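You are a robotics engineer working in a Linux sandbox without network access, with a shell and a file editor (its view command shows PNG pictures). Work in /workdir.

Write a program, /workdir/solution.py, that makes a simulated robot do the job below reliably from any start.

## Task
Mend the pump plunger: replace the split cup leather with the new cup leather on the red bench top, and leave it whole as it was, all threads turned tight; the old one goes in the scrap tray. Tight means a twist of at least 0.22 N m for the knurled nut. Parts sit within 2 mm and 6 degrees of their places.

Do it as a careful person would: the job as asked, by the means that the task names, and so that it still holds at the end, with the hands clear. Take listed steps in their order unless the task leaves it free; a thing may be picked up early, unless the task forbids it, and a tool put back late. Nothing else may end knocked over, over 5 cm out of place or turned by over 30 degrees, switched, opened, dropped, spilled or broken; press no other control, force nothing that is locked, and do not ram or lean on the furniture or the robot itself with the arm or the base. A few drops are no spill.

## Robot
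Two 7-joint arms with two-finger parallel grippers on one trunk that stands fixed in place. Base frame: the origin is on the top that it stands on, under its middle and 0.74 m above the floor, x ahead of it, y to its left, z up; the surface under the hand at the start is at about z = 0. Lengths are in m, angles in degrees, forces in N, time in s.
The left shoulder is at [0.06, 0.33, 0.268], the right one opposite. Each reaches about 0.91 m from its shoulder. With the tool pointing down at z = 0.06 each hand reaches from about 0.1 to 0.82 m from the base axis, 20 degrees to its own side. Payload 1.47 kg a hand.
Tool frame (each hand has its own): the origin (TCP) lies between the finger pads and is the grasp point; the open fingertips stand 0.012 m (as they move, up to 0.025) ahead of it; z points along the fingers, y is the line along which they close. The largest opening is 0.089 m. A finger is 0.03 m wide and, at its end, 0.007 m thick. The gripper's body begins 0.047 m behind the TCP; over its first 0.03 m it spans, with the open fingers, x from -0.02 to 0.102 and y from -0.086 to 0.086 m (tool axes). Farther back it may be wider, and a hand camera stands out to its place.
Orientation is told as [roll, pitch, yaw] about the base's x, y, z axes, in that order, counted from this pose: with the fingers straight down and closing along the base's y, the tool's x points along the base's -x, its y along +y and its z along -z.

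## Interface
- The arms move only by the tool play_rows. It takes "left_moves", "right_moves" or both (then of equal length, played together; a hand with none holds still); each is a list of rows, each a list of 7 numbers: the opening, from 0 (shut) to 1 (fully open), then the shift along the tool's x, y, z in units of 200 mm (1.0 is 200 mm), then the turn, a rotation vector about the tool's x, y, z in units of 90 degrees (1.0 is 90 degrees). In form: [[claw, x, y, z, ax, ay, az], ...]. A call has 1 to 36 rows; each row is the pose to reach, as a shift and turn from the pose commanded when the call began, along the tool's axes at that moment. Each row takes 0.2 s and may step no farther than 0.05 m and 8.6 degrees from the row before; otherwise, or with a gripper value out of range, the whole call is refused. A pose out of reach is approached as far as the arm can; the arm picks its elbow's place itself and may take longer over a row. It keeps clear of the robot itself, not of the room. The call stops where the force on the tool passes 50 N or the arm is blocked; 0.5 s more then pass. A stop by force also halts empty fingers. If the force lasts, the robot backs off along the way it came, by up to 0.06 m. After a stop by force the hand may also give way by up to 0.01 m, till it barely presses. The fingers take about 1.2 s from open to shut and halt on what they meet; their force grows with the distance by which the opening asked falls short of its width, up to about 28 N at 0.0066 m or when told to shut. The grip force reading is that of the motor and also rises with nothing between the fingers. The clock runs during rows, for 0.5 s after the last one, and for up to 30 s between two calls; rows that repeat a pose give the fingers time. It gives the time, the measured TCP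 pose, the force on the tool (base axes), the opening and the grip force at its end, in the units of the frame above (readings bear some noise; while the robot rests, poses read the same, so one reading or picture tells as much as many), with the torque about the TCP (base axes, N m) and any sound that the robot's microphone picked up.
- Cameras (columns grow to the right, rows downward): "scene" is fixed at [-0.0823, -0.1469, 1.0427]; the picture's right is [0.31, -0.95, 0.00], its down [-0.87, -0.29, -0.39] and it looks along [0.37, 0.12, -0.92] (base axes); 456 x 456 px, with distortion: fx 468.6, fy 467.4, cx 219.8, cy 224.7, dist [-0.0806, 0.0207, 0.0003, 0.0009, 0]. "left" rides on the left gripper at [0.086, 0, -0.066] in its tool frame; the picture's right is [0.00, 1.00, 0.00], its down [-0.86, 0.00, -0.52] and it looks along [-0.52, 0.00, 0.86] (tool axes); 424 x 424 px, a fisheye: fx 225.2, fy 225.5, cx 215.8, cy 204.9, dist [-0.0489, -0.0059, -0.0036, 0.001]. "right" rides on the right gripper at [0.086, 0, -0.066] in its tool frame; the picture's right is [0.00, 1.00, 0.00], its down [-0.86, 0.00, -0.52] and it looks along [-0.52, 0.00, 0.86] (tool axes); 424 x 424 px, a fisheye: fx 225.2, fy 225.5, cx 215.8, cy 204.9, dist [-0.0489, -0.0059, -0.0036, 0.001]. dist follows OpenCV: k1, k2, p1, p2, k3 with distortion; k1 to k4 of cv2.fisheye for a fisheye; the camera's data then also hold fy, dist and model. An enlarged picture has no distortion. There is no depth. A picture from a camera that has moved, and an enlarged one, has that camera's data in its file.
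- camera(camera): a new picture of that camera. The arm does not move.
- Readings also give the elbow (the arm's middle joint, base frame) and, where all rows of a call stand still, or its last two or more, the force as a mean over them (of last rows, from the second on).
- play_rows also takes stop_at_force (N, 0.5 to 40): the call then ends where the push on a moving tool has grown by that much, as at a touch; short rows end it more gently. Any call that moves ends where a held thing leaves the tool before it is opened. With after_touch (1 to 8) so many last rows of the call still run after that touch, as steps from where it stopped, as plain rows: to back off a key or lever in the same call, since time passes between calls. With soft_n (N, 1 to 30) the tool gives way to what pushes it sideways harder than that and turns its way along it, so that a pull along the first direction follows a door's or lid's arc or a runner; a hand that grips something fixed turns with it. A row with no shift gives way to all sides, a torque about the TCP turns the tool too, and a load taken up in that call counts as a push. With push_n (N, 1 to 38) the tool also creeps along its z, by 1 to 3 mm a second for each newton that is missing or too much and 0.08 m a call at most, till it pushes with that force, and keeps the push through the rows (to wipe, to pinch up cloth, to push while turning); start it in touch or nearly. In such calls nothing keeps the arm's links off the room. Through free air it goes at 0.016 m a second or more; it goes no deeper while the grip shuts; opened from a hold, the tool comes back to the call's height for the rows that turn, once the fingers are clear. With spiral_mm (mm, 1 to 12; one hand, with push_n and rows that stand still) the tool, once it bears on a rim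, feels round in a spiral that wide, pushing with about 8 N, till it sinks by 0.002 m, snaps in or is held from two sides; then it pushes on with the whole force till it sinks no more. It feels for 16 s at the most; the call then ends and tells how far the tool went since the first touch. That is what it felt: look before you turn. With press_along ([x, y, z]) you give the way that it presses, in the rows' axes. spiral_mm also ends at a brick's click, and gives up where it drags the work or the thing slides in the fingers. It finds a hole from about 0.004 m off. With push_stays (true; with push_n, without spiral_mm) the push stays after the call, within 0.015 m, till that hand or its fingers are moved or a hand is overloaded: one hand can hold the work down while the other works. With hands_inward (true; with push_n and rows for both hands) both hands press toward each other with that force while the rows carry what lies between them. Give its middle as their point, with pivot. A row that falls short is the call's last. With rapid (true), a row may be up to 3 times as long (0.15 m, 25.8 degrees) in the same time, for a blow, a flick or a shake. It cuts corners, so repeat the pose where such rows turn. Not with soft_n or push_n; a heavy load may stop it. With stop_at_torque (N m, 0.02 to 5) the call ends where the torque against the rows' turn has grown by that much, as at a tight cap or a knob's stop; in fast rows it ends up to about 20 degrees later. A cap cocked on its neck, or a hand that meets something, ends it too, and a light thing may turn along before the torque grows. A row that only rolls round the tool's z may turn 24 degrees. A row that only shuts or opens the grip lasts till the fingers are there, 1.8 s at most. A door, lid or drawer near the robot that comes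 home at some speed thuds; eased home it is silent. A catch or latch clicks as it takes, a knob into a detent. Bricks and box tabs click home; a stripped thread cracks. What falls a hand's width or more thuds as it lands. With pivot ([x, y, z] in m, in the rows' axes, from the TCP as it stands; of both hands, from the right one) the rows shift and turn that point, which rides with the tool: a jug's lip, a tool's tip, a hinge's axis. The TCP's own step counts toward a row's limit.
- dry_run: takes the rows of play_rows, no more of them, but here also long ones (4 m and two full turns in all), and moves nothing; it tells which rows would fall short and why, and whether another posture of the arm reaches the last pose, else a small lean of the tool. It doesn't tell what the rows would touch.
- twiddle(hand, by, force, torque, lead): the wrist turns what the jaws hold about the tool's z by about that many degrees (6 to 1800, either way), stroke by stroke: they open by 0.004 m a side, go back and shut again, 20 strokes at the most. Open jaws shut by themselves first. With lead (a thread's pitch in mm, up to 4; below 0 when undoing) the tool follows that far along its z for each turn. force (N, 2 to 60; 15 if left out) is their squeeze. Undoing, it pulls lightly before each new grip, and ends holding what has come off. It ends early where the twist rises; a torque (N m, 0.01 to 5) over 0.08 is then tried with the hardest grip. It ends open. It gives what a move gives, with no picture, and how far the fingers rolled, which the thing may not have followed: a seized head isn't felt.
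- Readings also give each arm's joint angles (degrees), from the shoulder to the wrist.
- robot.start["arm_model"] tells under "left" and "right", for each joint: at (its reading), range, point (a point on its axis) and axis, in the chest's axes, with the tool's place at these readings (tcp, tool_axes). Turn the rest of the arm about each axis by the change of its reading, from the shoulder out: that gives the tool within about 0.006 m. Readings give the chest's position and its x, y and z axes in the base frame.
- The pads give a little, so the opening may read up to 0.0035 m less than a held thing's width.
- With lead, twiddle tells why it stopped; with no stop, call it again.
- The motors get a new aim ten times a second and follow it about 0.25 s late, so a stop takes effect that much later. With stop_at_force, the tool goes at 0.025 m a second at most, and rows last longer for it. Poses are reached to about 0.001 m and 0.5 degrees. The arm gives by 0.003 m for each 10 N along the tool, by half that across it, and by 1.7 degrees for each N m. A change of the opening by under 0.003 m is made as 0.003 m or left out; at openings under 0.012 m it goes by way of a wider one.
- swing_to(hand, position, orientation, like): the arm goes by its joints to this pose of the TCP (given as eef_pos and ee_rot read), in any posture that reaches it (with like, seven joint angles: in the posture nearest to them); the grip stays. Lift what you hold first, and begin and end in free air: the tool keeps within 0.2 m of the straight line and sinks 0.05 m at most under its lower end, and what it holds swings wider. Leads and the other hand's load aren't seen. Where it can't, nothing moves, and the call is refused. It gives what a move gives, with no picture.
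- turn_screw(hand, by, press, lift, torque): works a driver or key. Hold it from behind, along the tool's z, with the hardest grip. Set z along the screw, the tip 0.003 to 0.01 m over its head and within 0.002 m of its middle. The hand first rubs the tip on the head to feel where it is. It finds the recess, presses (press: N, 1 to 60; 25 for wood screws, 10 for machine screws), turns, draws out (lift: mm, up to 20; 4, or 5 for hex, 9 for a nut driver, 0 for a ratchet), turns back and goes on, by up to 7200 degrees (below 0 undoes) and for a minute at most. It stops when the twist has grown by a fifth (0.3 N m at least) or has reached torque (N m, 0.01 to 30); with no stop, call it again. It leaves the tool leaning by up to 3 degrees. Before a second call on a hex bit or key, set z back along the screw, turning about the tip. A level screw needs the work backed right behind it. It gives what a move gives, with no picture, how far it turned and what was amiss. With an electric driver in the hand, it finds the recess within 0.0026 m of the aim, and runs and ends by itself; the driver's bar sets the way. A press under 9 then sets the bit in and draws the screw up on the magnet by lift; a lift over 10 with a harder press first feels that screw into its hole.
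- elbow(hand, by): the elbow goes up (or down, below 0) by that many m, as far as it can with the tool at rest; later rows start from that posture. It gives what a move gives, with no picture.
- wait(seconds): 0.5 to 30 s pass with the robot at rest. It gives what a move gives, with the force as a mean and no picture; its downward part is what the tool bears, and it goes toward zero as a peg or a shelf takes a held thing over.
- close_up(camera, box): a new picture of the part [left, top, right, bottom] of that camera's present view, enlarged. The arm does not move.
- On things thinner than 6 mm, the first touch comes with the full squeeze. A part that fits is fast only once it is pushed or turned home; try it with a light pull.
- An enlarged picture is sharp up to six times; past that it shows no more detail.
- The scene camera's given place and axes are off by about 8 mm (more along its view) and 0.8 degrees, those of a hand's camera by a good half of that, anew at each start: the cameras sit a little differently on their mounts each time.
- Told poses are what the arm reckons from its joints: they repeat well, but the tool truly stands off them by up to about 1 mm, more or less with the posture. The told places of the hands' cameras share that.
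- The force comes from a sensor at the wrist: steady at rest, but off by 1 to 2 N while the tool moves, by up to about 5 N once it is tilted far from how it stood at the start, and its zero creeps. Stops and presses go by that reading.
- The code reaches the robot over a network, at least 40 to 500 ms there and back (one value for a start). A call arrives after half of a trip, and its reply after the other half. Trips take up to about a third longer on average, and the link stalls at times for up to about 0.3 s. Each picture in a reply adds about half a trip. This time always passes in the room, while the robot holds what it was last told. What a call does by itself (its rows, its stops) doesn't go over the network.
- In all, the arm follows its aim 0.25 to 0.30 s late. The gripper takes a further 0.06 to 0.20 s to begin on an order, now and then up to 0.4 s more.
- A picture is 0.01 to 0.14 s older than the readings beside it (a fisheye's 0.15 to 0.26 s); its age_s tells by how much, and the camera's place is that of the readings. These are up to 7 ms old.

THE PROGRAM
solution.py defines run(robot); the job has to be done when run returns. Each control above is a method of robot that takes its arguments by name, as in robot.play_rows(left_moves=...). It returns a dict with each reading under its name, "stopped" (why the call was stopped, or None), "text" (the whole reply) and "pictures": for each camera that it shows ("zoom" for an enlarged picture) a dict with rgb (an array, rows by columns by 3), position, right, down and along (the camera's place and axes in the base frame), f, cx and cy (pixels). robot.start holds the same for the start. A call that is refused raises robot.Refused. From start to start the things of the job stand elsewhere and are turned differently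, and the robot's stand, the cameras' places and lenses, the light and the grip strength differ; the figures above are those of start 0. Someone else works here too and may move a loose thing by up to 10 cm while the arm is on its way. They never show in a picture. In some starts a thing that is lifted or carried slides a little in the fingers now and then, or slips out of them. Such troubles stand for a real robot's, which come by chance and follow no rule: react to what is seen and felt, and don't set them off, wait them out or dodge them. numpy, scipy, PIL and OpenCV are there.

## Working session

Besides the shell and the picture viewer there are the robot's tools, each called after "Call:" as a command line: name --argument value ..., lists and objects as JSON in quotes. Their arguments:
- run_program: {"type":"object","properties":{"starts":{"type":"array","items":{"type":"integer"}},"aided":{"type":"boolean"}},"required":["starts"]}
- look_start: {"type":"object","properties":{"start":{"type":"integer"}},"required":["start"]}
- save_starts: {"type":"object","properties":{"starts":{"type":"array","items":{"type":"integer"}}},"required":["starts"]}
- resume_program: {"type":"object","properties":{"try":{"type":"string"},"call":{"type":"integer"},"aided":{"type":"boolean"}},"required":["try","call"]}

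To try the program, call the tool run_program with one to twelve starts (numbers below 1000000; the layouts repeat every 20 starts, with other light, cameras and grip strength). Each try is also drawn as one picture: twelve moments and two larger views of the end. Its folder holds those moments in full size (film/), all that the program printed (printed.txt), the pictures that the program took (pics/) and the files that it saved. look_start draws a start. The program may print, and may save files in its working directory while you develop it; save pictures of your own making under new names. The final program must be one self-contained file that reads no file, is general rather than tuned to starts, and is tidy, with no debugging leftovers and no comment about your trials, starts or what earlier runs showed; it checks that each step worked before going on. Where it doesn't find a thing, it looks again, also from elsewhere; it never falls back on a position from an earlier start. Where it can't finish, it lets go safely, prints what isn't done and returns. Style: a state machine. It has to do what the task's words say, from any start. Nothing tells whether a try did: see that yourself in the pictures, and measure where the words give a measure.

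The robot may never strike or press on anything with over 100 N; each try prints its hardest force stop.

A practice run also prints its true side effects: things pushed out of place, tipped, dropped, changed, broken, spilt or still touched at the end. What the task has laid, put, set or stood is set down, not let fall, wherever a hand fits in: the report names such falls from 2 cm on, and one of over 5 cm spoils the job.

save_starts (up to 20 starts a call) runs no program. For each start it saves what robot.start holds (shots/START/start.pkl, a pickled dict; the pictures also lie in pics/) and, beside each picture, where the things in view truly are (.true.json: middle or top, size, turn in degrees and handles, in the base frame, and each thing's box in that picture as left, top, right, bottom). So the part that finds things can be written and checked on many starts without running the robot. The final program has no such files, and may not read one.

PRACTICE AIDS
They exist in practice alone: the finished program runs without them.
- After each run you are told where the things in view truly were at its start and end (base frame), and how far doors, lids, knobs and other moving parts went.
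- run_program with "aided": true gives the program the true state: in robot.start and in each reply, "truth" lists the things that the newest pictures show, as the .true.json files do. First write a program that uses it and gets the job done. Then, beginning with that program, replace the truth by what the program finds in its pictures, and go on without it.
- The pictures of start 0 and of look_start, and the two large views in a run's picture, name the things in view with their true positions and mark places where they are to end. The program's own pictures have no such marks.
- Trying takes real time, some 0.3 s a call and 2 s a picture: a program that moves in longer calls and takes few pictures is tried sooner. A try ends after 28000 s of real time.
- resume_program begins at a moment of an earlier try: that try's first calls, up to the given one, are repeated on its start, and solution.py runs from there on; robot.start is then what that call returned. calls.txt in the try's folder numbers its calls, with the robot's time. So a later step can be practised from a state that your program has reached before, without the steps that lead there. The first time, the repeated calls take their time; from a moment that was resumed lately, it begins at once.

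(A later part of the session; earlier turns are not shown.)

```bash
cd /workdir && cat src/c_job.py
```

```text
# ---------------------------------------------------------------- the bench

# The plunger from the bottom up: each part and the height of its foot.
STACK = ((LEATHER, 0.056), (SPACER, 0.072), (LEATHER, 0.086), (FOLLOWER, 0.102), (WASHER, 0.117), (NUT, 0.121))
SLIDE = 0.01                        # any part may slide so far in the fingers
WIDE, NARROW = 16 * MM, 11 * MM     # the fingers open by so much more than a part's width


@dataclass(eq=False)
class Part:
    kind: Kind
    seat: float             # the height of its foot on the rod
    lie: Lie = None         # how it lies off the rod, or where it was last seen
    by_faces: bool = False  # it is gripped by its faces, to get it away from what it has rolled against
    spots: tuple = ()       # where it has been parked

    @property
    def width(self):
        return self.kind.height if self.by_faces else 2 * self.kind.radius

    @property
    def slack(self):
        """How far it can slide in the fingers and still be held."""
        return max(self.kind.height - 6 * MM, SLIDE)

    @property
    def flat_on_bench(self):
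        return self.lie.tilt == 0 and self.lie.middle[2] == self.kind.height / 2

    @property
    def rod_grip(self):
        """The height of the TCP over its foot when it is gripped on the rod."""
        return fingertip(self.width) + (-1.5 if self.kind is WASHER else 2.5) * MM


class Bench:
    """What is known to stand on the bench, and where that leaves room for the hands."""

    def __init__(self, rod, tray, leaflet, shoulders):
        self.rod, self.tray, self.leaflet, self.shoulders = rod, tray, leaflet, shoulders
        self.back = tray[1] - 90    # the bearing away from the front edge
        self.stack = [Part(kind, seat) for kind, seat in STACK]
        self.loose = []             # parts that lie at known places

    def sure_area(self):
        """A rectangle that is bench top throughout, since it only spans things that stand on the bench."""
        foot, yaw = self.leaflet
        ends = [foot + side * LEAFLET_WIDTH / 2 * direction(yaw + 90) for side in (-1, 1)]
        axes = np.array([direction(self.back), direction(self.back + 90)])
        things = np.array([self.rod, self.tray[0], *ends, *self.shoulders]) @ axes.T
        return Solid((things.min(0) + things.max(0)) / 2 @ axes, 1, 0, np.ptp(things, axis=0), self.back)

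    def tray_block(self):
        middle, yaw = self.tray
        return Solid(middle, TRAY_HEIGHT + 0.02, 0, TRAY_SIZE, yaw)

    def surroundings(self):
        """The mast with its foot and bracket, the leaflet and the room behind that."""
        mast, (foot, yaw) = np.zeros(2), self.leaflet
        middle = foot + direction(yaw) * LEAFLET_DEPTH / 2
        behind = self.rod + direction(self.back) * ((middle - self.rod) @ direction(self.back) + 0.62)
        return [Solid(mast, 1, 0.04), Solid(mast, 0.072, 0.053), Solid(mast, 0.105, 0.075, bottom=0.072),
                Solid(middle, LEAFLET_HEIGHT, 0.003, (LEAFLET_DEPTH, LEAFLET_WIDTH), yaw, LEAFLET_LEAN),
                Solid(behind, 2, 0, (1, 4), self.back)]

    def fixtures(self, arm):
        """What this arm's hand keeps away from: the surroundings and the bases of both arms."""
        bases = [Solid(place, 0.35, 0.11 if arm.reach_to(place) else 0.065) for place in self.shoulders]
        return self.surroundings() + bases

    def workpieces(self):
        """The plunger in its vise on its board, and the walls of the tray."""
        top = self.stack[-1].seat + self.stack[-1].kind.height if self.stack else 0.06
        middle, yaw = self.tray
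        length, width = TRAY_SIZE
        walls = [Solid(middle + direction(yaw + turn) * across / 2, TRAY_HEIGHT, 0.002, (0, along), yaw + turn)
                 for turn, across, along in zip((0, 90, 180, 270), (length, width) * 2, (width, length) * 2)]
        return [Solid(self.rod, ROD_TOP, ROD_RADIUS), Solid(self.rod, top, LEATHER.radius),
                Solid(self.rod, 0.05, 0, (0.08, 0.07), self.back), Solid(self.rod, 0.014, 0, (0.1, 0.15), self.back),
                *walls]

    def lying(self, but=None):
        return [Solid(part.lie.middle, part.lie.middle[2] + part.kind.half_height(part.lie.axis), part.kind.radius)
                for part in self.loose if part is not but]

    def solids(self, arm, but=None):
        return [*self.fixtures(arm), *self.workpieces(), *self.lying(but)]

    def in_tray(self, lie):
        return self.tray_block().gap(lie.middle) < -0.015

    def could_be(self, part, lie):
        """Whether the part could lie so: on something, outside the fixtures and not where another one is."""
        kind = part.kind
        lowest = lie.middle[2] - kind.half_height(lie.axis)
        others = [(other.kind, other.lie) for other in self.loose if other is not part]
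        others += [(other.kind, other.kind.standing(self.rod, other.seat)) for other in self.stack]
        return (-8 * MM < lowest < (ROD_TOP + 5 * MM if distance(lie.middle, self.rod) < 0.06 else 0.035)
                and clearance(self.surroundings(), lie.middle) > 0 and lie.middle[0] > -0.05
                and all(distance(lie.middle, shoulder) > 0.07 for shoulder in self.shoulders)
                and all(np.linalg.norm(lie.middle - other.middle) > (0.025 if like.hue == kind.hue else 0.008)
                        for like, other in others))

    def in_sight(self, view, points):
        """For each point: whether it is over free bench, and not hidden behind the plunger."""
        free = clearance(self.surroundings() + self.lying(), points * (1, 1, 0)) > 5 * MM
        for height in (0.07, 0.1, 0.13):
            share = (height - points[..., 2:]) / (view.position[2] - points[..., 2:])
            sight = points + share * (view.position - points)
            free &= np.linalg.norm(sight[..., :2] - self.rod, axis=-1) > 0.03
        return free

    def free_spots(self, part, giver, taker):
        """Places for the part on the bench ahead, best first: near the rod, easy for both arms, with room for the
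        taker's upright hand, apart from other things and not where it has been parked before."""
        solids, fixtures, hand = self.solids(taker), self.fixtures(taker), hand_shape(part.width + WIDE)

        def cost(spot):
            upright = [Pose(spot + 0.025 * UP, taker.yaw_at(spot, twist)) for twist in range(-120, 121, 15)]
            room = np.minimum(np.sort(room_at(upright, hand, solids))[-4:], 0.015).mean()
            return (distance(spot, self.rod) + sum(arm.awkwardness(spot) for arm in {giver, taker})
                    + 40 * (0.015 - room) + 2 * max(0.12 - clearance(fixtures, spot), 0)
                    + sum(10 * max(0.09 - distance(spot, other.lie.middle), 0) for other in self.loose)
                    + sum(distance(spot, old) < 0.03 for old in part.spots))

        spots = Plan((0.36, self.rod[1]), (0.28, 0.4), 0.02).points(0).reshape(-1, 3)
        taken = [replace(solid, height=1, bottom=-1) for solid in (*self.solids(giver), self.tray_block())]
        return sorted(spots[(clearance(taken, spots) > 0.045) & (self.sure_area().gap(spots) < -0.02)], key=cost)

    def ranked(self, arm, options, opening, margin, but=None):
        """Of pairs of a pose and a cost, the poses in which the hand has room, best first."""
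        options = [(pose, cost + arm.strain(pose)) for pose, cost in options if arm.reaches(pose)]
        if not options:
            return []
        poses, costs = zip(*options)
        room = room_at(poses, hand_shape(opening), self.solids(arm, but))
        costs = costs + 0.03 / np.clip(room, 2 * MM, 0.03) + np.maximum(2 - room / MM, 0)
        return [poses[k] for k in np.argsort(costs) if room[k] > margin]

    def grips(self, arm, part, opening, misses):
        """Poses for gripping a loose part, best first; those like the misses come late."""
        lie, kind = part.lie, part.kind
        floor = max(lie.middle[2] - kind.half_height(lie.axis) - 2 * MM, 0)
        depth = lie.middle[2] - floor - (0.3 if kind is WASHER else 2.5) * MM
        options = []
        for twist, lean in product(range(-160, 161, 10), (0, 15, -15, 28, -28, 40)):
            centred = Pose(lie.middle, arm.yaw_at(lie.middle, twist), lean)
            _, across, along = abs(lie.axis @ centred.axes)
            square = across > 0.985 if part.by_faces else across < 0.1
            cos, sin = direction(lean)
            for offset in np.array([0, 6, -6, 12, -12]) * MM:
                beyond = min((depth - offset * sin - FINGER_WIDTH / 2 * abs(sin)) / cos, 10.5 * MM)
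                if square and beyond + along * kind.height / 2 > min(0.5 * kind.height, 9 * MM):
                    cost = (5 * (lean != 0) + abs(lean) / 10 + abs(offset) / (2 * MM)
                            + sum(10 * (abs(wrap(centred.yaw - miss.yaw)) < 25) for miss in misses))
                    options.append((centred.shifted((-offset, 0, beyond - fingertip(part.width))), cost))
        return self.ranked(arm, options, opening, -5 * MM, but=part)

    def lays(self, arm, part, spot, opening, margin):
        """Poses for setting the held part down at the spot as level as may be, best first."""
        held = arm.in_hand
        slant = 0 if part.by_faces else (bearing((-held.axis[2], held.axis[0])) + 60) % 180 - 60
        level = float(np.clip(slant, -28, 55)) if abs(slant) > 4 else 0.0
        options = []
        for twist, lean in product(range(-120, 121, 10), (level, level - 15, level + 15)):
            pose = Pose(spot, arm.yaw_at(spot, twist), lean).shifted(-held.middle)
            pose = pose.raised(part.kind.half_height(pose.axes @ held.axis))
            tips = pose.shifted((-np.sign(lean) * FINGER_WIDTH / 2, 0, fingertip(part.width))).place[2]
            if lean == level or -28 <= lean <= 55 and abs(slant - lean) < 45:
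                options.append((pose.raised(max(spot[2] - tips, 0)), 10 * (lean != level)))
        return self.ranked(arm, options, opening, margin)

    def route(self, arm, part, goal, margin=0.012):
        """Corners of the lowest clear way to the goal: up, across and down; None if there is none. A hand that is
        high up may have to sink first, to reach a far goal."""
        start, solids = arm.pose, self.solids(arm)
        shape = hand_shape(part.width if arm.holding else arm.opening)
        if arm.holding:
            foot = arm.in_hand.middle + (0, 0, part.kind.half_height(arm.in_hand.axis) + part.slack)
            rim = [foot + part.kind.radius * np.r_[direction(angle), 0] for angle in range(0, 360, 30)]
            shape = np.vstack([shape, rim, foot])
        if room_at([goal], shape, solids)[0] < 2 * MM:
            return None
        lowest, sunk = max(start.place[2], goal.place[2]), max(OVER_PLUNGER, goal.place[2])
        heights = sorted({max(lowest, level) for level in (0, 0.1, 0.13, 0.17, 0.18, 0.19, 0.21, 0.26, 0.33)})
        if sunk < lowest and room_at([start.at_height(sunk)], shape, solids)[0] > 0.012:
            heights.append(sunk)
        for height in heights:
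            over_rod = np.r_[self.rod, height]
            for via in ([], [Pose(over_rod, arm.yaw_at(self.rod, 0))], [replace(start, place=over_rod)]):
                corners = [start.at_height(height), *via, goal.at_height(height)]
                across = [pose for a, b in zip(corners, corners[1:]) for pose in a.path_to(b, 0.015, 10)]
                ends = min(room_at([corners[0], corners[-1]], shape, solids).min() - MM, margin)
                if room_at(across, shape, solids).min() > max(ends, 3 * MM) and all(map(arm.reaches, across)):
                    return [*corners, goal]
        return None


# ---------------------------------------------------------------- the job

PITCH, THREAD_LENGTH = 2 * MM, 8 * MM
STROKE = 100                # the wrist turns the nut from so far on one side of its middle to the other
TIGHT = 0.36                # N m, well over the 0.22 asked for
LOWEST_OVER_ROD = 0.0855    # any lower, and the palm meets the rod
PATIENCE = 4                # after so many failures of one arm, the other one is tried
GOOD_MATCH, FAIR_MATCH, SURE_MATCH = 0.5, 0.65, 0.72


class State(Enum):
    SURVEY = auto()
    CALIBRATE = auto()
    DECIDE = auto()
    UNSCREW = auto()
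    LIFT_OFF = auto()
    PARK = auto()
    SCRAP = auto()
    SEARCH = auto()
    FETCH = auto()
    TURN_OVER = auto()
    FIT = auto()
    START_THREAD = auto()
    TIGHTEN = auto()
    INSPECT = auto()
    RECOVER = auto()
    DONE = auto()


class Mender:
    """The state machine. Each state is the method of its name, and returns the next state."""

    def __init__(self, robot):
        self.robot = robot
        self.arms = [Arm(robot, "left"), Arm(robot, "right")]
        self.worker = None      # the arm that works at the rod
        self.scrapper = None    # the arm that is to put the split leather in the tray
        self.arm = None         # the arm that is out over the bench; the other one is folded away
        self.bench = None
        self.rod_yaw = None     # the middle of the wrist's strokes at the rod
        self.goal = []          # the stack as it is to be
        self.new, self.split = Part(LEATHER, 0), None
        self.part = None        # the part that is being handled
        self.misses = []        # grips that have failed on it
        self.nut_rise = 0.0
        self.scrapped = self.tight = False
        self.visits = {}

    def run(self):
        state = State.SURVEY
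        try:
            while state is not State.DONE:
                state = self.step(state)
            print("The plunger is mended.")
        except Stuck as reason:
            self.let_go()
            print(f"Stopped: {reason}. Not done: {', '.join(self.undone())}.")

    def step(self, state):
        """Runs one state. A slip, a move that is hindered or a fit that fails leads to a state that deals with it."""
        visit = (state, self.part)
        self.visits[visit] = self.visits.get(visit, 0) + 1
        if self.visits[visit] > {State.SURVEY: 3, State.DECIDE: 40}.get(state, 12):
            raise Stuck(f"the step {state.name} keeps failing")
        try:
            return getattr(self, state.name.lower())()
        except Dropped:
            print(f"The {self.part.kind.name} left the fingers.")
            self.part.lie = self.part.kind.standing(self.arm.place())
            return State.RECOVER if self.part in self.bench.stack else State.SEARCH
        except (Blocked, self.robot.Refused, ValueError) as reason:
            print(f"{state.name} was hindered: {reason}")
            return State.RECOVER

    # ------------------------------------------------------------ states

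    def survey(self):
        """Finds the plunger, the tray, the leaflet and the new leather, and chooses the working arm."""
        for arm in self.arms:
            arm.rise()
        for x, y in ((0.25, 0.17), (0.32, 0.14), (0.24, 0.28)):
            for arm in sorted(self.arms, key=lambda arm: arm.side * arm.pose.place[1]):
< truncated lines 283-630 >
...hecks what it finds from another side."""
        arm, kind, bench = self.arm, self.part.kind, self.bench
        looks = [(place, (0.008, 0.03), kind.radius + 0.02) for place in self.candidates(view, kind)]
        looks.append((site, (0.008, 0.03), 0.085))
        if distance(site, bench.rod) < 0.12:
            looks.append((bench.rod, np.arange(0.055, 0.15, 0.015), 0.045))
        guesses = []
        for place, heights, radius in looks:
            places = [np.r_[place, height] for height in heights]
            close = self.close_up(places, radius)
            fits = [fit_loose(close, kind, lie, 1) for lie in sweep(close, kind, places)]
            guesses += [fit for fit in fits if self.is_likely(close, self.part, *fit)]
        guesses, twist = unlike(guesses, 3), arm.twist_of(arm.pose)
        for other in (twist + 80, twist - 80):
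            if guesses and abs(other) < 130 and self.look_from(guesses[0][0].middle, other, 0.04):
                lie, match = best_of(self.check_guess(*guess) for guess in guesses)
                if match > FAIR_MATCH:
                    self.part.lie = kind.settled(lie)
                    bench.loose.append(self.part)
                    return True
        return False

    def check_guess(self, lie, first_match):
        """Measures what was seen from elsewhere again. Gives its lie and the mean of both matches."""
        view = self.close_up([lie.middle], self.part.kind.radius + 12 * MM)
        lie, match = fit_loose(view, self.part.kind, lie, 8)
        return lie, self.is_likely(view, self.part, lie, match) * (first_match + match) / 2

    def is_likely(self, view, part, lie, match):
        return match > GOOD_MATCH and self.bench.could_be(part, lie) and colour_match(view, part.kind, lie) > 0.5

    def look_again(self):
        """Measures the loose part from close by, and which way up it is. False if it is not there."""
        part, kind = self.part, self.part.kind
        view = self.close_up([part.lie.middle], kind.radius + 12 * MM)
        fit = fit_level if part.flat_on_bench else fit_loose
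        lie, match = best_of(fit(view, kind, lie, 12) for lie in (part.lie, part.lie.turned_over()))
        if not self.is_likely(view, part, lie, match):
            return False
        part.lie = kind.settled(lie)
        return True

    def measure_on_rod(self, rise, depth):
        """Looks for the part so far over its seat, give or take the depth in mm: its rise and the match."""
        arm, part = self.use(self.worker), self.part
        over = self.over_rod(0.17 if arm.pose.place[2] < 0.19 else OVER_PLUNGER)
        self.travel(replace(over, yaw=arm.pose.yaw) if distance(arm.pose.place, over.place) < 0.01 else over, rest=2)
        expected = part.kind.standing(self.bench.rod, part.seat + rise)
        view = self.close_up([expected.middle], part.kind.radius + 8 * MM)
        lie, match = fit_level(view, part.kind, expected, 3, depth)
        return lie.middle[2] - part.kind.height / 2 - part.seat, match

    def is_seated(self):
        """Whether the part lies on the stack; the nut, on the end of its thread."""
        expected = THREAD_LENGTH if self.part.kind is NUT else 0
        rise, match = self.measure_on_rod(expected, 3)
        return match > GOOD_MATCH and abs(rise - expected) < 2.5 * MM

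    def measure_held(self):
        """Finds where the part sits in the fingers. False if it is not held squarely."""
        arm, kind = self.arm, self.part.kind
        tool = Pose(arm.place(), *arm.read("ee_rot")[::-1])
        expected = arm.in_hand.carried_to(tool)
        lie, match = fit_held(self.close_up([expected.middle], kind.radius + 8 * MM), kind, expected)
        if match > GOOD_MATCH:
            arm.in_hand = lie.seen_from(tool)
        return match > GOOD_MATCH and lie.tilt < 2.5

    # ------------------------------------------------------------ at the rod

    def roomy_yaw(self):
        """A yaw, near the wrist's middle, from which it can make its strokes clear of the fixtures."""
        arm, rod = self.arm, self.bench.rod

        def room(twist):
            strokes = [Pose(np.r_[rod, 0.145], arm.yaw_at(rod, twist + turn))
                       for turn in range(-STROKE - 30, STROKE + 1, 10)]
            return min(room_at(strokes, hand_shape(0.06), self.bench.fixtures(arm)).min(), 0.025)

        return arm.yaw_at(rod, max((0, 20, -20, 40, -40, 60, -60), key=room))

    def over_rod(self, height, twist=0):
        return Pose(np.r_[self.bench.rod, height], self.rod_yaw + twist)

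    def bore_at(self, height):
        """The pose at which the held part is in line with the rod, its bore beginning at this height."""
        held, kind = self.arm.in_hand, self.part.kind
        bore = held.middle + held.axis * (kind.bore_foot - kind.height / 2)
        return self.over_rod(height, STROKE if kind is NUT else 0).shifted(-bore)

    def on_rod(self):
        """Whether the rod is in the bore of the held part."""
        entry = self.bore_at(ROD_TOP).place
        return distance(self.arm.pose.place, entry) < 0.015 and self.arm.pose.place[2] < entry[2]

    def draw_off(self):
        """Lifts the held part until it is about to leave the rod."""
        arm = self.arm
        if self.on_rod() and not arm.go(arm.pose.at_height(self.bore_at(ROD_TOP).place[2]), stop_at_force=15):
            raise Blocked(f"the {self.part.kind.name} binds on the rod")
        return State.SCRAP if self.part is self.split and arm is self.scrapper else State.PARK

    def slide_down(self, nudge):
        """Lowers the held part, slowly where it may touch. True if it got to its seat."""
        arm, part = self.arm, self.part
        entry = self.bore_at(ROD_TOP)
        top, seat = entry.place[2], self.bore_at(part.seat + part.kind.bore_foot).place[2]
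        path = [replace(entry, place=entry.place + nudge).at_height(arm.pose.place[2])]
        for height, step in ((top + 2 * MM, 3), (top - 4 * MM, 1), (seat + 2 * MM, 2), (seat - 2 * MM, 1)):
            height = max(height, LOWEST_OVER_ROD)
            if height < path[-1].place[2]:
                path += path[-1].path_to(path[-1].at_height(height), step * MM, 8)
        arm.follow(path, stop_at_force=4)
        return arm.pose.place[2] < max(seat, LOWEST_OVER_ROD) + 3 * MM

    def nut_grip(self):
        return self.part.seat + self.nut_rise + self.part.rod_grip

    def come_to_nut(self, twist):
        arm = self.arm
        if distance(arm.pose.place, self.bench.rod) > 3 * MM or arm.pose.place[2] > self.nut_grip() + 5 * MM:
            arm.open(self.part.width + WIDE)
            self.travel(self.over_rod(0.18, twist))
            if not arm.go(self.over_rod(self.nut_grip(), twist), stop_at_force=8):
                raise Blocked("the fingers do not pass the nut")

    def grip_nut(self, twist):
        """Takes a new hold of the nut."""
        arm, nut = self.arm, self.part
        grip = self.over_rod(self.nut_grip(), twist)
        arm.go(replace(grip, yaw=arm.pose.yaw))
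        if abs(grip.yaw - arm.pose.yaw) > 1:
            arm.roll(grip.yaw - arm.pose.yaw)
        arm.trim()
        if not arm.shut_on(nut.width):
            raise Blocked("the nut is not between the fingers")
        arm.in_hand = NUT.standing(self.bench.rod, nut.seat + self.nut_rise).seen_from(grip)

    def stroke_left(self):
        return self.arm.pose.yaw - self.rod_yaw + STROKE

    def turn_nut(self, pace, torque):
        """Turns the held nut down its thread to the end of the stroke. False if the torque ended that."""
        arm, begin, angle = self.arm, self.arm.pose, -self.stroke_left()
        if pace > 8:
            arm.go(begin.raised(PITCH * angle / 720))
            free = arm.roll(angle, stop_at_torque=torque)
        else:
            nut, count = begin.shifted(arm.in_hand.middle), int(np.ceil(abs(angle) / pace))
            free = arm.follow([nut.raised(PITCH * turn / 360, turn).shifted(-arm.in_hand.middle)
                               for turn in np.linspace(0, angle, count + 1)[1:]], stop_at_torque=torque)
        self.nut_rise = max(self.nut_rise + PITCH * (arm.pose.yaw - begin.yaw) / 360, 0)
        return free

    def thread_holds(self):
        """Tries the held nut with a light pull."""
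        return not self.arm.go(self.arm.pose.raised(6 * MM), step=MM, stop_at_force=6)

    def wrench(self):
        """Turns the seated nut on by small steps. True once it has stood the twist."""
        arm, twists, stood = self.arm, [0, 0], 0
        while self.stroke_left() > -30 and len(twists) < 40 and stood < TIGHT:
            arm.roll(-2, rest=3)
            twists.append(arm.read("moment")[2])
            stood = max(stood, np.mean(twists[-3:]))
        return stood > 0.8 * TIGHT

    # ------------------------------------------------------------ on the bench

    def choose_grip(self):
        """Brings out an arm that can grip the part, and gives the pose; None if neither can. After misses, the
        kinds of grip take turns, and so do the arms."""
        part = self.part
        first = self.scrapper if part is self.split else self.worker
        if len(self.misses) // PATIENCE % 2:
            first = self.other(first)
        ways = (True, False) if len(self.misses) % 2 else (False, True)
        for by_faces, arm in product(ways, (first, self.other(first))):
            part.by_faces = by_faces
            grips = self.bench.grips(arm, part, part.width + NARROW, self.misses)
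            if grips:
                self.use(arm).open(part.width + NARROW)
                stance = self.first_in_reach(grips[:10] + grips[10::8][:20])
                if stance is not None:
                    return stance
        return None

    def set_down(self, stance, spare):
        """Lowers the held part until it touches, and lets go. False if it touches too early: then it has met
        something or slid far, and it is lifted and measured anew."""
        arm, part = self.arm, self.part
        self.travel(stance.hover)
        near = stance.raised(SLIDE)
        path = arm.pose.path_to(near, 5 * MM, 8) + near.path_to(stance.raised(-5 * MM), 1.5 * MM, 8)
        arm.follow(path, stop_at_force=4)
        if arm.pose.place[2] > near.place[2] + MM:
            arm.go(stance.hover, rest=1)
            self.measure_held()
            return False
        arm.open(part.width + spare)
        part.lie = lie = arm.in_hand.carried_to(stance)
        if not part.by_faces:
            floor = TRAY_FLOOR if self.bench.in_tray(lie) else 0
            part.lie = Lie(part.kind.standing(lie.middle, floor).middle, np.sign(lie.axis[2]) * UP)
        arm.go(stance.hover)
        return True

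    # ------------------------------------------------------------ getting about

    def can_get_to(self, goal, *onward):
        corners = self.bench.route(self.arm, self.part, goal)
        return corners is not None and self.arm.can_follow([*corners, *onward])

    def first_in_reach(self, stances):
        return next((stance for stance in stances if self.can_get_to(stance.hover, stance)), None)

    def travel(self, goal, rest=0):
        arm = self.arm
        corners = self.bench.route(arm, self.part, goal) or self.bench.route(arm, self.part, goal, 4 * MM)
        if corners is None:
            raise Blocked("there is no clear way")
        path = [arm.pose]
        for corner in corners:
            if np.linalg.norm(corner.place - path[-1].place) > 0.1 * MM or not np.allclose(corner.axes, path[-1].axes):
                path += [*path[-1].path_to(corner, 0.03, 8), corner]
        arm.follow(path[1:] + [goal] * max(rest - 1, len(path) == 1))
        arm.keep_elbow_up()
        arm.trim()

    def back_out(self):
        """Lets go, and lifts the hand over the height of the plunger."""
        arm = self.arm
        if self.part is not None:
            arm.open(max(arm.opening, self.part.width + NARROW))
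        if arm.pose.lean and arm.pose.place[2] < HOVER:
            arm.go(arm.pose.hover, stop_at_force=20)
        try:
            if arm.pose.place[2] < OVER_PLUNGER:
                arm.go(arm.pose.at_height(OVER_PLUNGER), stop_at_force=20)
        except Blocked:
            self.step_aside()

    def withdraw(self):
        """Lifts the hand over everything on the bench."""
        try:
            self.arm.rise()
        except Blocked:
            self.step_aside()
            self.arm.rise()

    def step_aside(self):
        """Takes a hand that cannot rise where it is, as under the other arm, to an easier place."""
        self.travel(ready(self.arm, self.arm.pose.place[2]))

    def straighten(self):
        """Takes the hand to an easy place high up, and the arm into its usual posture if there is a way."""
        self.withdraw()
        with suppress(Blocked):
            self.travel(ready(self.arm, HIGH))
        with suppress(self.robot.Refused):
            self.arm.swing(ready(self.arm, HIGH))

    def other(self, arm):
        return next(other for other in self.arms if other is not arm)

    def fold(self, arm):
        """Puts a raised arm out of the other's way, and not toward the room behind the bench."""
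        outward, reach = (0, 0.2) if arm.side * self.bench.back > 20 else (40, 0.25)
        place = np.r_[arm.shoulder + reach * direction(arm.side * outward), 0.44]
        arm.swing(Pose(place, arm.yaw_at(place, arm.side * 120)))

    def use(self, arm):
        """Brings this arm out, once the other is folded away."""
        if arm is not self.arm:
            self.withdraw()
            self.fold(self.arm)
            self.arm = arm
            arm.swing(ready(arm, HIGH))
        return arm

    # ------------------------------------------------------------ giving up

    def let_go(self):
        """Sets down what the hand holds, where it can, and lifts the hand clear."""
        arm = self.arm
        try:
            if arm is not None:
                if arm.holding and self.part not in self.bench.stack:
                    arm.go(arm.pose.at_height(0.01), step=3 * MM, stop_at_force=4)
                self.back_out()
        except (Dropped, Blocked, self.robot.Refused):
            print("The hand could not be taken clear.")

    def undone(self):
        steps = (("the split leather is not in the tray", self.scrapped),
                 ("the plunger is not put together with the new leather", self.goal and self.bench.stack == self.goal),
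                 ("the nut is not known to be tight", self.tight))
        return [text for text, done in steps if not done] or ["the last look at the plunger"]


def lookout(arm, x, y):
    """A pose from which the camera overlooks the bench."""
    return Pose(np.array([x, arm.side * y, HIGH]), 0 if arm.side > 0 else 360)


def ready(arm, height=0.3):
    """An easy pose, well over the bench."""
    place = np.array([0.25, arm.side * 0.14, height])
    return Pose(place, arm.yaw_at(place, 0))


def run(robot):
    Mender(robot).run()
```

```bash
cd /workdir && sed -n 275,640p src/c_job.py
```

```text
    # ------------------------------------------------------------ states

    def survey(self):
        """Finds the plunger, the tray, the leaflet and the new leather, and chooses the working arm."""
        for arm in self.arms:
            arm.rise()
        for x, y in ((0.25, 0.17), (0.32, 0.14), (0.24, 0.28)):
            for arm in sorted(self.arms, key=lambda arm: arm.side * arm.pose.place[1]):
                arm.swing(lookout(arm, x, y))
            views = [arm.picture() for arm in self.arms]
            rod, tray = find_plunger(views), find_tray(views)
            leaflet = tray and find_leaflet(views, tray[1] - 90)
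            if rod is not None and leaflet:
                break
        else:
            raise Stuck("the plunger, the tray or the leaflet is not to be seen")
        self.bench = Bench(rod, tray, leaflet, [arm.shoulder for arm in self.arms])
        for arm, view in zip(self.arms, views):
            if self.spot_level(arm, view, self.new, GOOD_MATCH):
                break
        places = [rod, rod, tray[0], *(part.lie.middle for part in self.bench.loose)]
        self.worker = self.scrapper = min(self.arms, key=lambda arm: sum(map(arm.awkwardness, places)))
        self.arm = self.other(self.worker)
        self.fold(self.worker)
        return State.CALIBRATE

    def calibrate(self):
        """Learns where the rod is and how each camera sits, and which leather is the split one."""
        self.calibrate_camera()
        self.use(self.worker)
        if not self.calibrate_camera():
            return State.SURVEY
        self.tell_leathers_apart()
        return State.DECIDE

    def decide(self):
        """Chooses the next part and step, from what is on the rod and what is to be on it."""
        stack = self.bench.stack
        if self.arm.is_contorted():
            self.straighten()
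        if stack != self.goal[:len(stack)]:
            self.part = stack[-1]
            return State.UNSCREW if self.part.kind is NUT else State.LIFT_OFF
        if not self.scrapped:
            self.part = self.split
        elif stack != self.goal:
            self.part = self.goal[len(stack)]
        else:
            self.part = stack[-1]
            return State.INSPECT if self.tight else State.TIGHTEN
        return State.FETCH if self.part in self.bench.loose else State.SEARCH

    def unscrew(self):
        """Turns the nut off under a light pull, so that it stays in the fingers when the thread ends."""
        arm = self.use(self.worker)
        self.tight = False
        self.come_to_nut(-STROKE)
        for _ in range(14):
            self.grip_nut(-STROKE)
            rise = PITCH * 2 * STROKE / 360
            arm.go(arm.pose.raised(rise + 0.5 * MM))
            arm.roll(2 * STROKE)
            self.nut_rise = min(self.nut_rise + rise, THREAD_LENGTH)
            if self.nut_rise == THREAD_LENGTH and not self.thread_holds():
                self.bench.stack.pop()
                return self.draw_off()
            arm.open(self.part.width + WIDE)
        raise Stuck("the nut does not come off")

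    def lift_off(self):
        """Takes the top part off the rod."""
        arm, part = self.use(self.worker), self.part
        grip = self.over_rod(max(part.seat + part.rod_grip, LOWEST_OVER_ROD))
        arm.open(part.width + WIDE)
        self.travel(grip.at_height(0.17))
        if not (arm.go(grip, stop_at_force=8) and arm.shut_on(part.width)):
            return State.RECOVER
        self.bench.stack.pop()
        arm.in_hand = part.kind.standing(self.bench.rod, part.seat).seen_from(grip)
        return self.draw_off()

    def park(self):
        """Sets the held part down on a free piece of the bench."""
        arm, part, bench = self.arm, self.part, self.bench
        for spot in bench.free_spots(part, arm, self.scrapper if part is self.split else self.worker):
            stance = self.first_in_reach(bench.lays(arm, part, spot, part.width + WIDE, 6 * MM)[:4])
            if stance is None:
                continue
            part.spots += (spot,)
            if self.set_down(stance, WIDE):
                bench.loose.append(part)
                return State.DECIDE
            bench.loose.append(Part(SPACER, 0, SPACER.standing(spot)))  # stands for what may be in the way
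            return State.PARK
        raise Stuck(f"there is no free place for the {part.kind.name}")

    def scrap(self):
        """Sets the split leather down in the tray, and looks whether it lies there."""
        arm, part, bench = self.arm, self.part, self.bench
        floor = np.r_[bench.tray[0], TRAY_FLOOR]
        stance = self.first_in_reach(bench.lays(arm, part, floor, part.width + NARROW, 2 * MM)[:16])
        if stance is None or self.visits[State.SCRAP, part] % (PATIENCE + 1) == 0:
            self.scrapper = self.other(arm)
            return State.PARK
        self.set_down(stance, NARROW)
        for twist in (arm.twist_of(stance), 0, 90, -90):
            tray = self.look_from(floor, twist, 0) and find_tray([arm.picture()], floor[:2], (0.22, 0.22))
            if tray:
                bench.tray = tray
                break
        else:
            raise Stuck("the tray is not to be seen")
        if arm.holding:
            return State.SCRAP
        lie, match = fit_level(self.close_up([part.lie.middle], part.kind.radius + 15 * MM), part.kind, part.lie, 14)
        self.scrapped = match > GOOD_MATCH and bench.in_tray(lie)
        return State.DECIDE

    def search(self):
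        """Looks for a part that is not where it was thought to be, from one place after another."""
        part, bench = self.part, self.bench
        if part in bench.loose:
            bench.loose.remove(part)
        self.back_out()
        self.arm.open(FULL_OPENING)
        part.by_faces = False
        last_seen = bench.rod if part.lie is None else part.lie.middle[:2]
        if distance(last_seen, bench.rod) < 0.04 and self.is_seated():
            bench.stack.append(part)
            self.nut_rise = THREAD_LENGTH
            return State.UNSCREW if part.kind is NUT else State.LIFT_OFF
        looks = [(last_seen, twist) for twist in np.roll((0, 100, -100), self.visits[State.SEARCH, part] - 1)]
        looks += [(last_seen + 0.17 * direction(angle), 0) for angle in range(30, 360, 60)]
        for arm in (self.arm, self.other(self.arm)):
            self.use(arm).open(FULL_OPENING)
            for site, twist in looks:
                if self.look_from(site, twist, 0.08):
                    view = arm.picture()
                    if self.spot_level(arm, view, part, SURE_MATCH) or self.spot_fallen(view, site):
                        return State.DECIDE if part.flat_on_bench and not bench.in_tray(part.lie) else State.FETCH
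        raise Stuck(f"the {part.kind.name} is not to be found")

    def fetch(self):
        """Picks the part up from where it lies, after a last look at it."""
        part, stance = self.part, self.choose_grip()
        if stance is None:
            if part is not self.split or not self.bench.in_tray(part.lie):
                raise Stuck(f"no hand can get at the {part.kind.name}")
            self.scrapped = True
            return State.DECIDE
        arm, thought = self.arm, part.lie
        self.misses.append(stance)
        self.travel(stance.hover, rest=2)
        if not self.look_again():
            return State.SEARCH
        shift = part.lie.middle - thought.middle
        if abs(part.lie.axis @ thought.axis) < 0.985 or np.linalg.norm(shift) > 8 * MM:
            self.misses.pop()
            return State.FETCH
        stance = replace(stance, place=stance.place + shift)
        arm.follow([stance.hover, *stance.hover.path_to(stance, 0.03, 8)], stop_at_force=6)
        may_miss = 14 * MM if part.lie.tilt > 45 else 5 * MM    # a part on its edge can be held higher up
        if arm.pose.place[2] > stance.place[2] + may_miss or not arm.shut_on(part.width):
            return State.SEARCH
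        self.bench.loose.remove(part)
        arm.in_hand = part.lie.seen_from(arm.pose)
        if not arm.go(arm.pose.hover if stance.lean else arm.pose.raised(0.02), rest=1, stop_at_force=15):
            return State.SEARCH
        self.misses = []
        if part.by_faces:
            return State.PARK
        if part is self.split:
            return State.SCRAP if arm is self.scrapper else State.PARK
        if arm.in_hand.axis[2] > 0.95:
            return State.TURN_OVER
        return State.FIT if arm is self.worker and part.flat_on_bench and not stance.lean else State.PARK

    def turn_over(self):
        """Passes a part that is upside down to the other hand, which takes it from the far side."""
        part, giver, taker = self.part, self.arm, self.other(self.arm)
        meeting = np.array([0.28, -0.1 * direction(self.bench.back)[1], 0.3])
        give = Pose(meeting, 180, 45, giver.side * 90).shifted(-giver.in_hand.middle)
        take = Pose(meeting, 180, -45, taker.side * 90).shifted((0, 0, 8 * MM - fingertip(part.width)))
        self.travel(ready(giver))
        try:
            giver.swing(give)
            taker.open(part.width + WIDE)
            taker.swing(take.shifted((0, 0, -0.07)))
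            if taker.go(take, stop_at_force=8) and taker.shut_on(part.width):
                taker.in_hand = giver.in_hand.carried_to(give).seen_from(take)
                self.arm = taker
        finally:
            idle = self.other(self.arm)
            idle.open(part.width + WIDE)
            if idle.pose.roll:
                idle.go(idle.pose.shifted((0, 0, -0.07)))
                self.fold(idle)
            self.arm.swing(ready(self.arm))
        return State.PARK

    def fit(self):
        """Measures how the part is held, brings it over the rod and feels it down to its seat."""
        arm, part = self.arm, self.part
        nudge = np.zeros(3)
        for angle in (0, 180, 90, 270, 45, 225, 135, 315):
            square = self.measure_held()
            if not self.on_rod():
                if not square:
                    break
                self.travel(self.bore_at(ROD_TOP + part.kind.bore_foot + part.slack + 7 * MM))
            if part.kind is NUT:
                return State.START_THREAD
            if self.slide_down(nudge):
                arm.open(part.width + WIDE)
                arm.go(arm.pose.at_height(0.17))
                part.lie = part.kind.standing(self.bench.rod, part.seat)
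                if not self.is_seated():
                    return State.SEARCH
                self.bench.stack.append(part)
                return State.DECIDE
            arm.go(arm.pose.raised(3 * MM), rest=2)
            arm.trim()
            nudge = np.r_[0.8 * MM * direction(self.rod_yaw + angle), 0]
        return self.draw_off()

    def start_thread(self):
        """Sets the nut on the end of the thread and turns it until the thread holds it."""
        arm, nut = self.arm, self.part
        start = self.bore_at(nut.seat + THREAD_LENGTH)
        arm.follow(arm.pose.path_to(start.raised(4 * MM), 3 * MM, 8)
                   + start.raised(4 * MM).path_to(start.raised(-2.5 * MM), 0.6 * MM, 8), stop_at_force=3)
        if -2.4 * MM < arm.pose.place[2] - start.place[2] < 1.2 * MM:
            arm.go(arm.pose.raised(-0.5 * MM))
            self.nut_rise = THREAD_LENGTH
            runs_freely = self.turn_nut(8, 0.2)
            if self.thread_holds():
                arm.open(nut.width + WIDE)
                self.bench.stack.append(nut)
                return State.TIGHTEN if runs_freely else State.UNSCREW
        self.draw_off()
        arm.go(arm.pose.raised(SLIDE + 5 * MM), rest=2)
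        return State.FIT if self.visits[State.START_THREAD, nut] % 3 else State.PARK

    def tighten(self):
        """Runs the nut down, and turns it on in small steps until the twist is reached."""
        arm = self.use(self.worker)
        self.come_to_nut(STROKE)
        for _ in range(16):
            self.grip_nut(STROKE)
            while self.stroke_left() > 5 and not self.tight:
                self.tight = not self.turn_nut(23 if self.nut_rise > PITCH else 5, 0.15) and self.wrench()
            arm.open(self.part.width + WIDE)
            if self.tight:
                return State.INSPECT
        raise Stuck("the nut does not get tight")

    def inspect(self):
        """Checks by the height of the nut that all parts are home, and takes the hand away."""
        arm = self.use(self.worker)
        rise, match = self.measure_on_rod(0, 9)
        if match < GOOD_MATCH or rise > 1.5 * MM:
            self.tight = False
            self.nut_rise = float(np.clip(rise, 0, THREAD_LENGTH))
            return State.TIGHTEN
        self.travel(arm.pose.at_height(0.3))
        return State.DONE

    def recover(self):
        """Backs out after a move that did not end as it should, so that the next try starts afresh."""
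        if not self.goal:
            return State.SURVEY
        if self.arm.holding and self.part not in self.bench.stack:
            if not (self.part.kind is NUT and self.on_rod() and self.thread_holds()):
                return self.draw_off()
            self.bench.stack.append(self.part)
        self.back_out()
        self.straighten()
        return State.SEARCH if self.part in self.bench.loose else State.DECIDE

    # ------------------------------------------------------------ looking

    def close_up(self, places, radius):
        view = self.arm.close_up(places, radius)
        view.rod = self.bench.rod
        return view

    def calibrate_camera(self):
        """Looks at the nut from all round. False if that does not give the camera's mount."""
        arm, bench = self.arm, self.bench
        self.rod_yaw = self.roomy_yaw()
        arm.open(FULL_OPENING)
        sightings, error = [], np.inf
        for twist, ahead, aside, height in ((0, 0, 0, 0.215), (-90, 0, 0, 0.17), (0, 0, 0, 0.17), (90, 0, 0, 0.17),
                                            (0, 0, 0.04, 0.19), (0, 0, -0.04, 0.19), (0, -0.05, 0, 0.19)):
            vantage = self.over_rod(height, twist).shifted((ahead, aside, 0))
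            if not self.can_get_to(vantage):
                continue
            self.travel(vantage, rest=2)
            view = arm.close_up([np.r_[bench.rod, NUT_TOP]], NUT.radius + 14 * MM)
            expected = NUT.standing(bench.rod, NUT_TOP - NUT.height)
            lie, match = fit_level(view, NUT, expected, 16, depth=6 if sightings else 27)
            if match > GOOD_MATCH:
                sightings.append((view, nearest_edges(view, NUT.edges(view, lie), lie.numbers, 2)))
                arm.mount, bench.rod, error = calibrate(sightings, bench.rod)
        if len(sightings) < 5 or error > 2:
            arm.mount = np.zeros(6)
            return False
        return True

    def tell_leathers_apart(self):
        """The split leather has lost the colour of the sound one. The new one is to take its place."""
        rod, stack = self.bench.rod, self.bench.stack
        self.travel(self.over_rod(0.17).shifted((0.025, 0, 0)), rest=1)
        view = self.arm.picture()
        facing = bearing(view.position[:2] - rod)

        def redness(leather):
            wall = np.array([[np.r_[rod + LEATHER.radius * direction(facing + angle), leather.seat + height]
                              for angle in range(-40, 41, 10)] for height in (5 * MM, 8 * MM)])
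            return np.median(view.hues(wall).sum(-1))

        self.split = min((part for part in stack if part.kind is LEATHER), key=redness)
        self.split.kind, self.new.seat = SPLIT, self.split.seat
        self.goal = [self.new if part is self.split else part for part in stack]

    def look_from(self, site, twist, back):
        """Takes the camera to where it looks down on the site from so far back. False if it cannot."""
        arm = self.arm
        yaw = arm.yaw_at(site, twist)
        for height, offset in product((OVER_PLUNGER, 0.3), dict.fromkeys((back, 0, -0.08))):
            outward = site[:2] - offset * direction(yaw) - arm.shoulder
            place = arm.shoulder + unit(outward) * np.clip(np.linalg.norm(outward), 0.19, 0.64)
            vantage = Pose(np.r_[place, height], yaw)
            if self.can_get_to(vantage):
                self.travel(vantage, rest=2)
                return True
        return False

    def candidates(self, view, kind):
        return loose_candidates(view, kind, lambda points: self.bench.in_sight(view, points))

    def spot_level(self, arm, view, part, least_match):
        """Looks closely at what may be the part lying flat on the bench, and notes how it lies if it is."""
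        kind = part.kind
        for place in self.candidates(view, kind):
            upright = kind.standing(place)
            close = arm.close_up([upright.middle], kind.radius + 15 * MM)
            lie, match = best_of(fit_level(close, kind, lie, 12) for lie in (upright, upright.turned_over()))
            if match > least_match and self.is_likely(close, part, lie, match):
                part.lie = kind.settled(lie)
                self.bench.loose.append(part)
                return True
        return False

    def spot_fallen(self, view, site):
        """Looks for the part lying in any way, and checks what it finds from another side."""
        arm, kind, bench = self.arm, self.part.kind, self.bench
        looks = [(place, (0.008, 0.03), kind.radius + 0.02) for place in self.candidates(view, kind)]
        looks.append((site, (0.008, 0.03), 0.085))
        if distance(site, bench.rod) < 0.12:
            looks.append((bench.rod, np.arange(0.055, 0.15, 0.015), 0.045))
        guesses = []
        for place, heights, radius in looks:
            places = [np.r_[place, height] for height in heights]
            close = self.close_up(places, radius)
            fits = [fit_loose(close, kind, lie, 1) for lie in sweep(close, kind, places)]
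```

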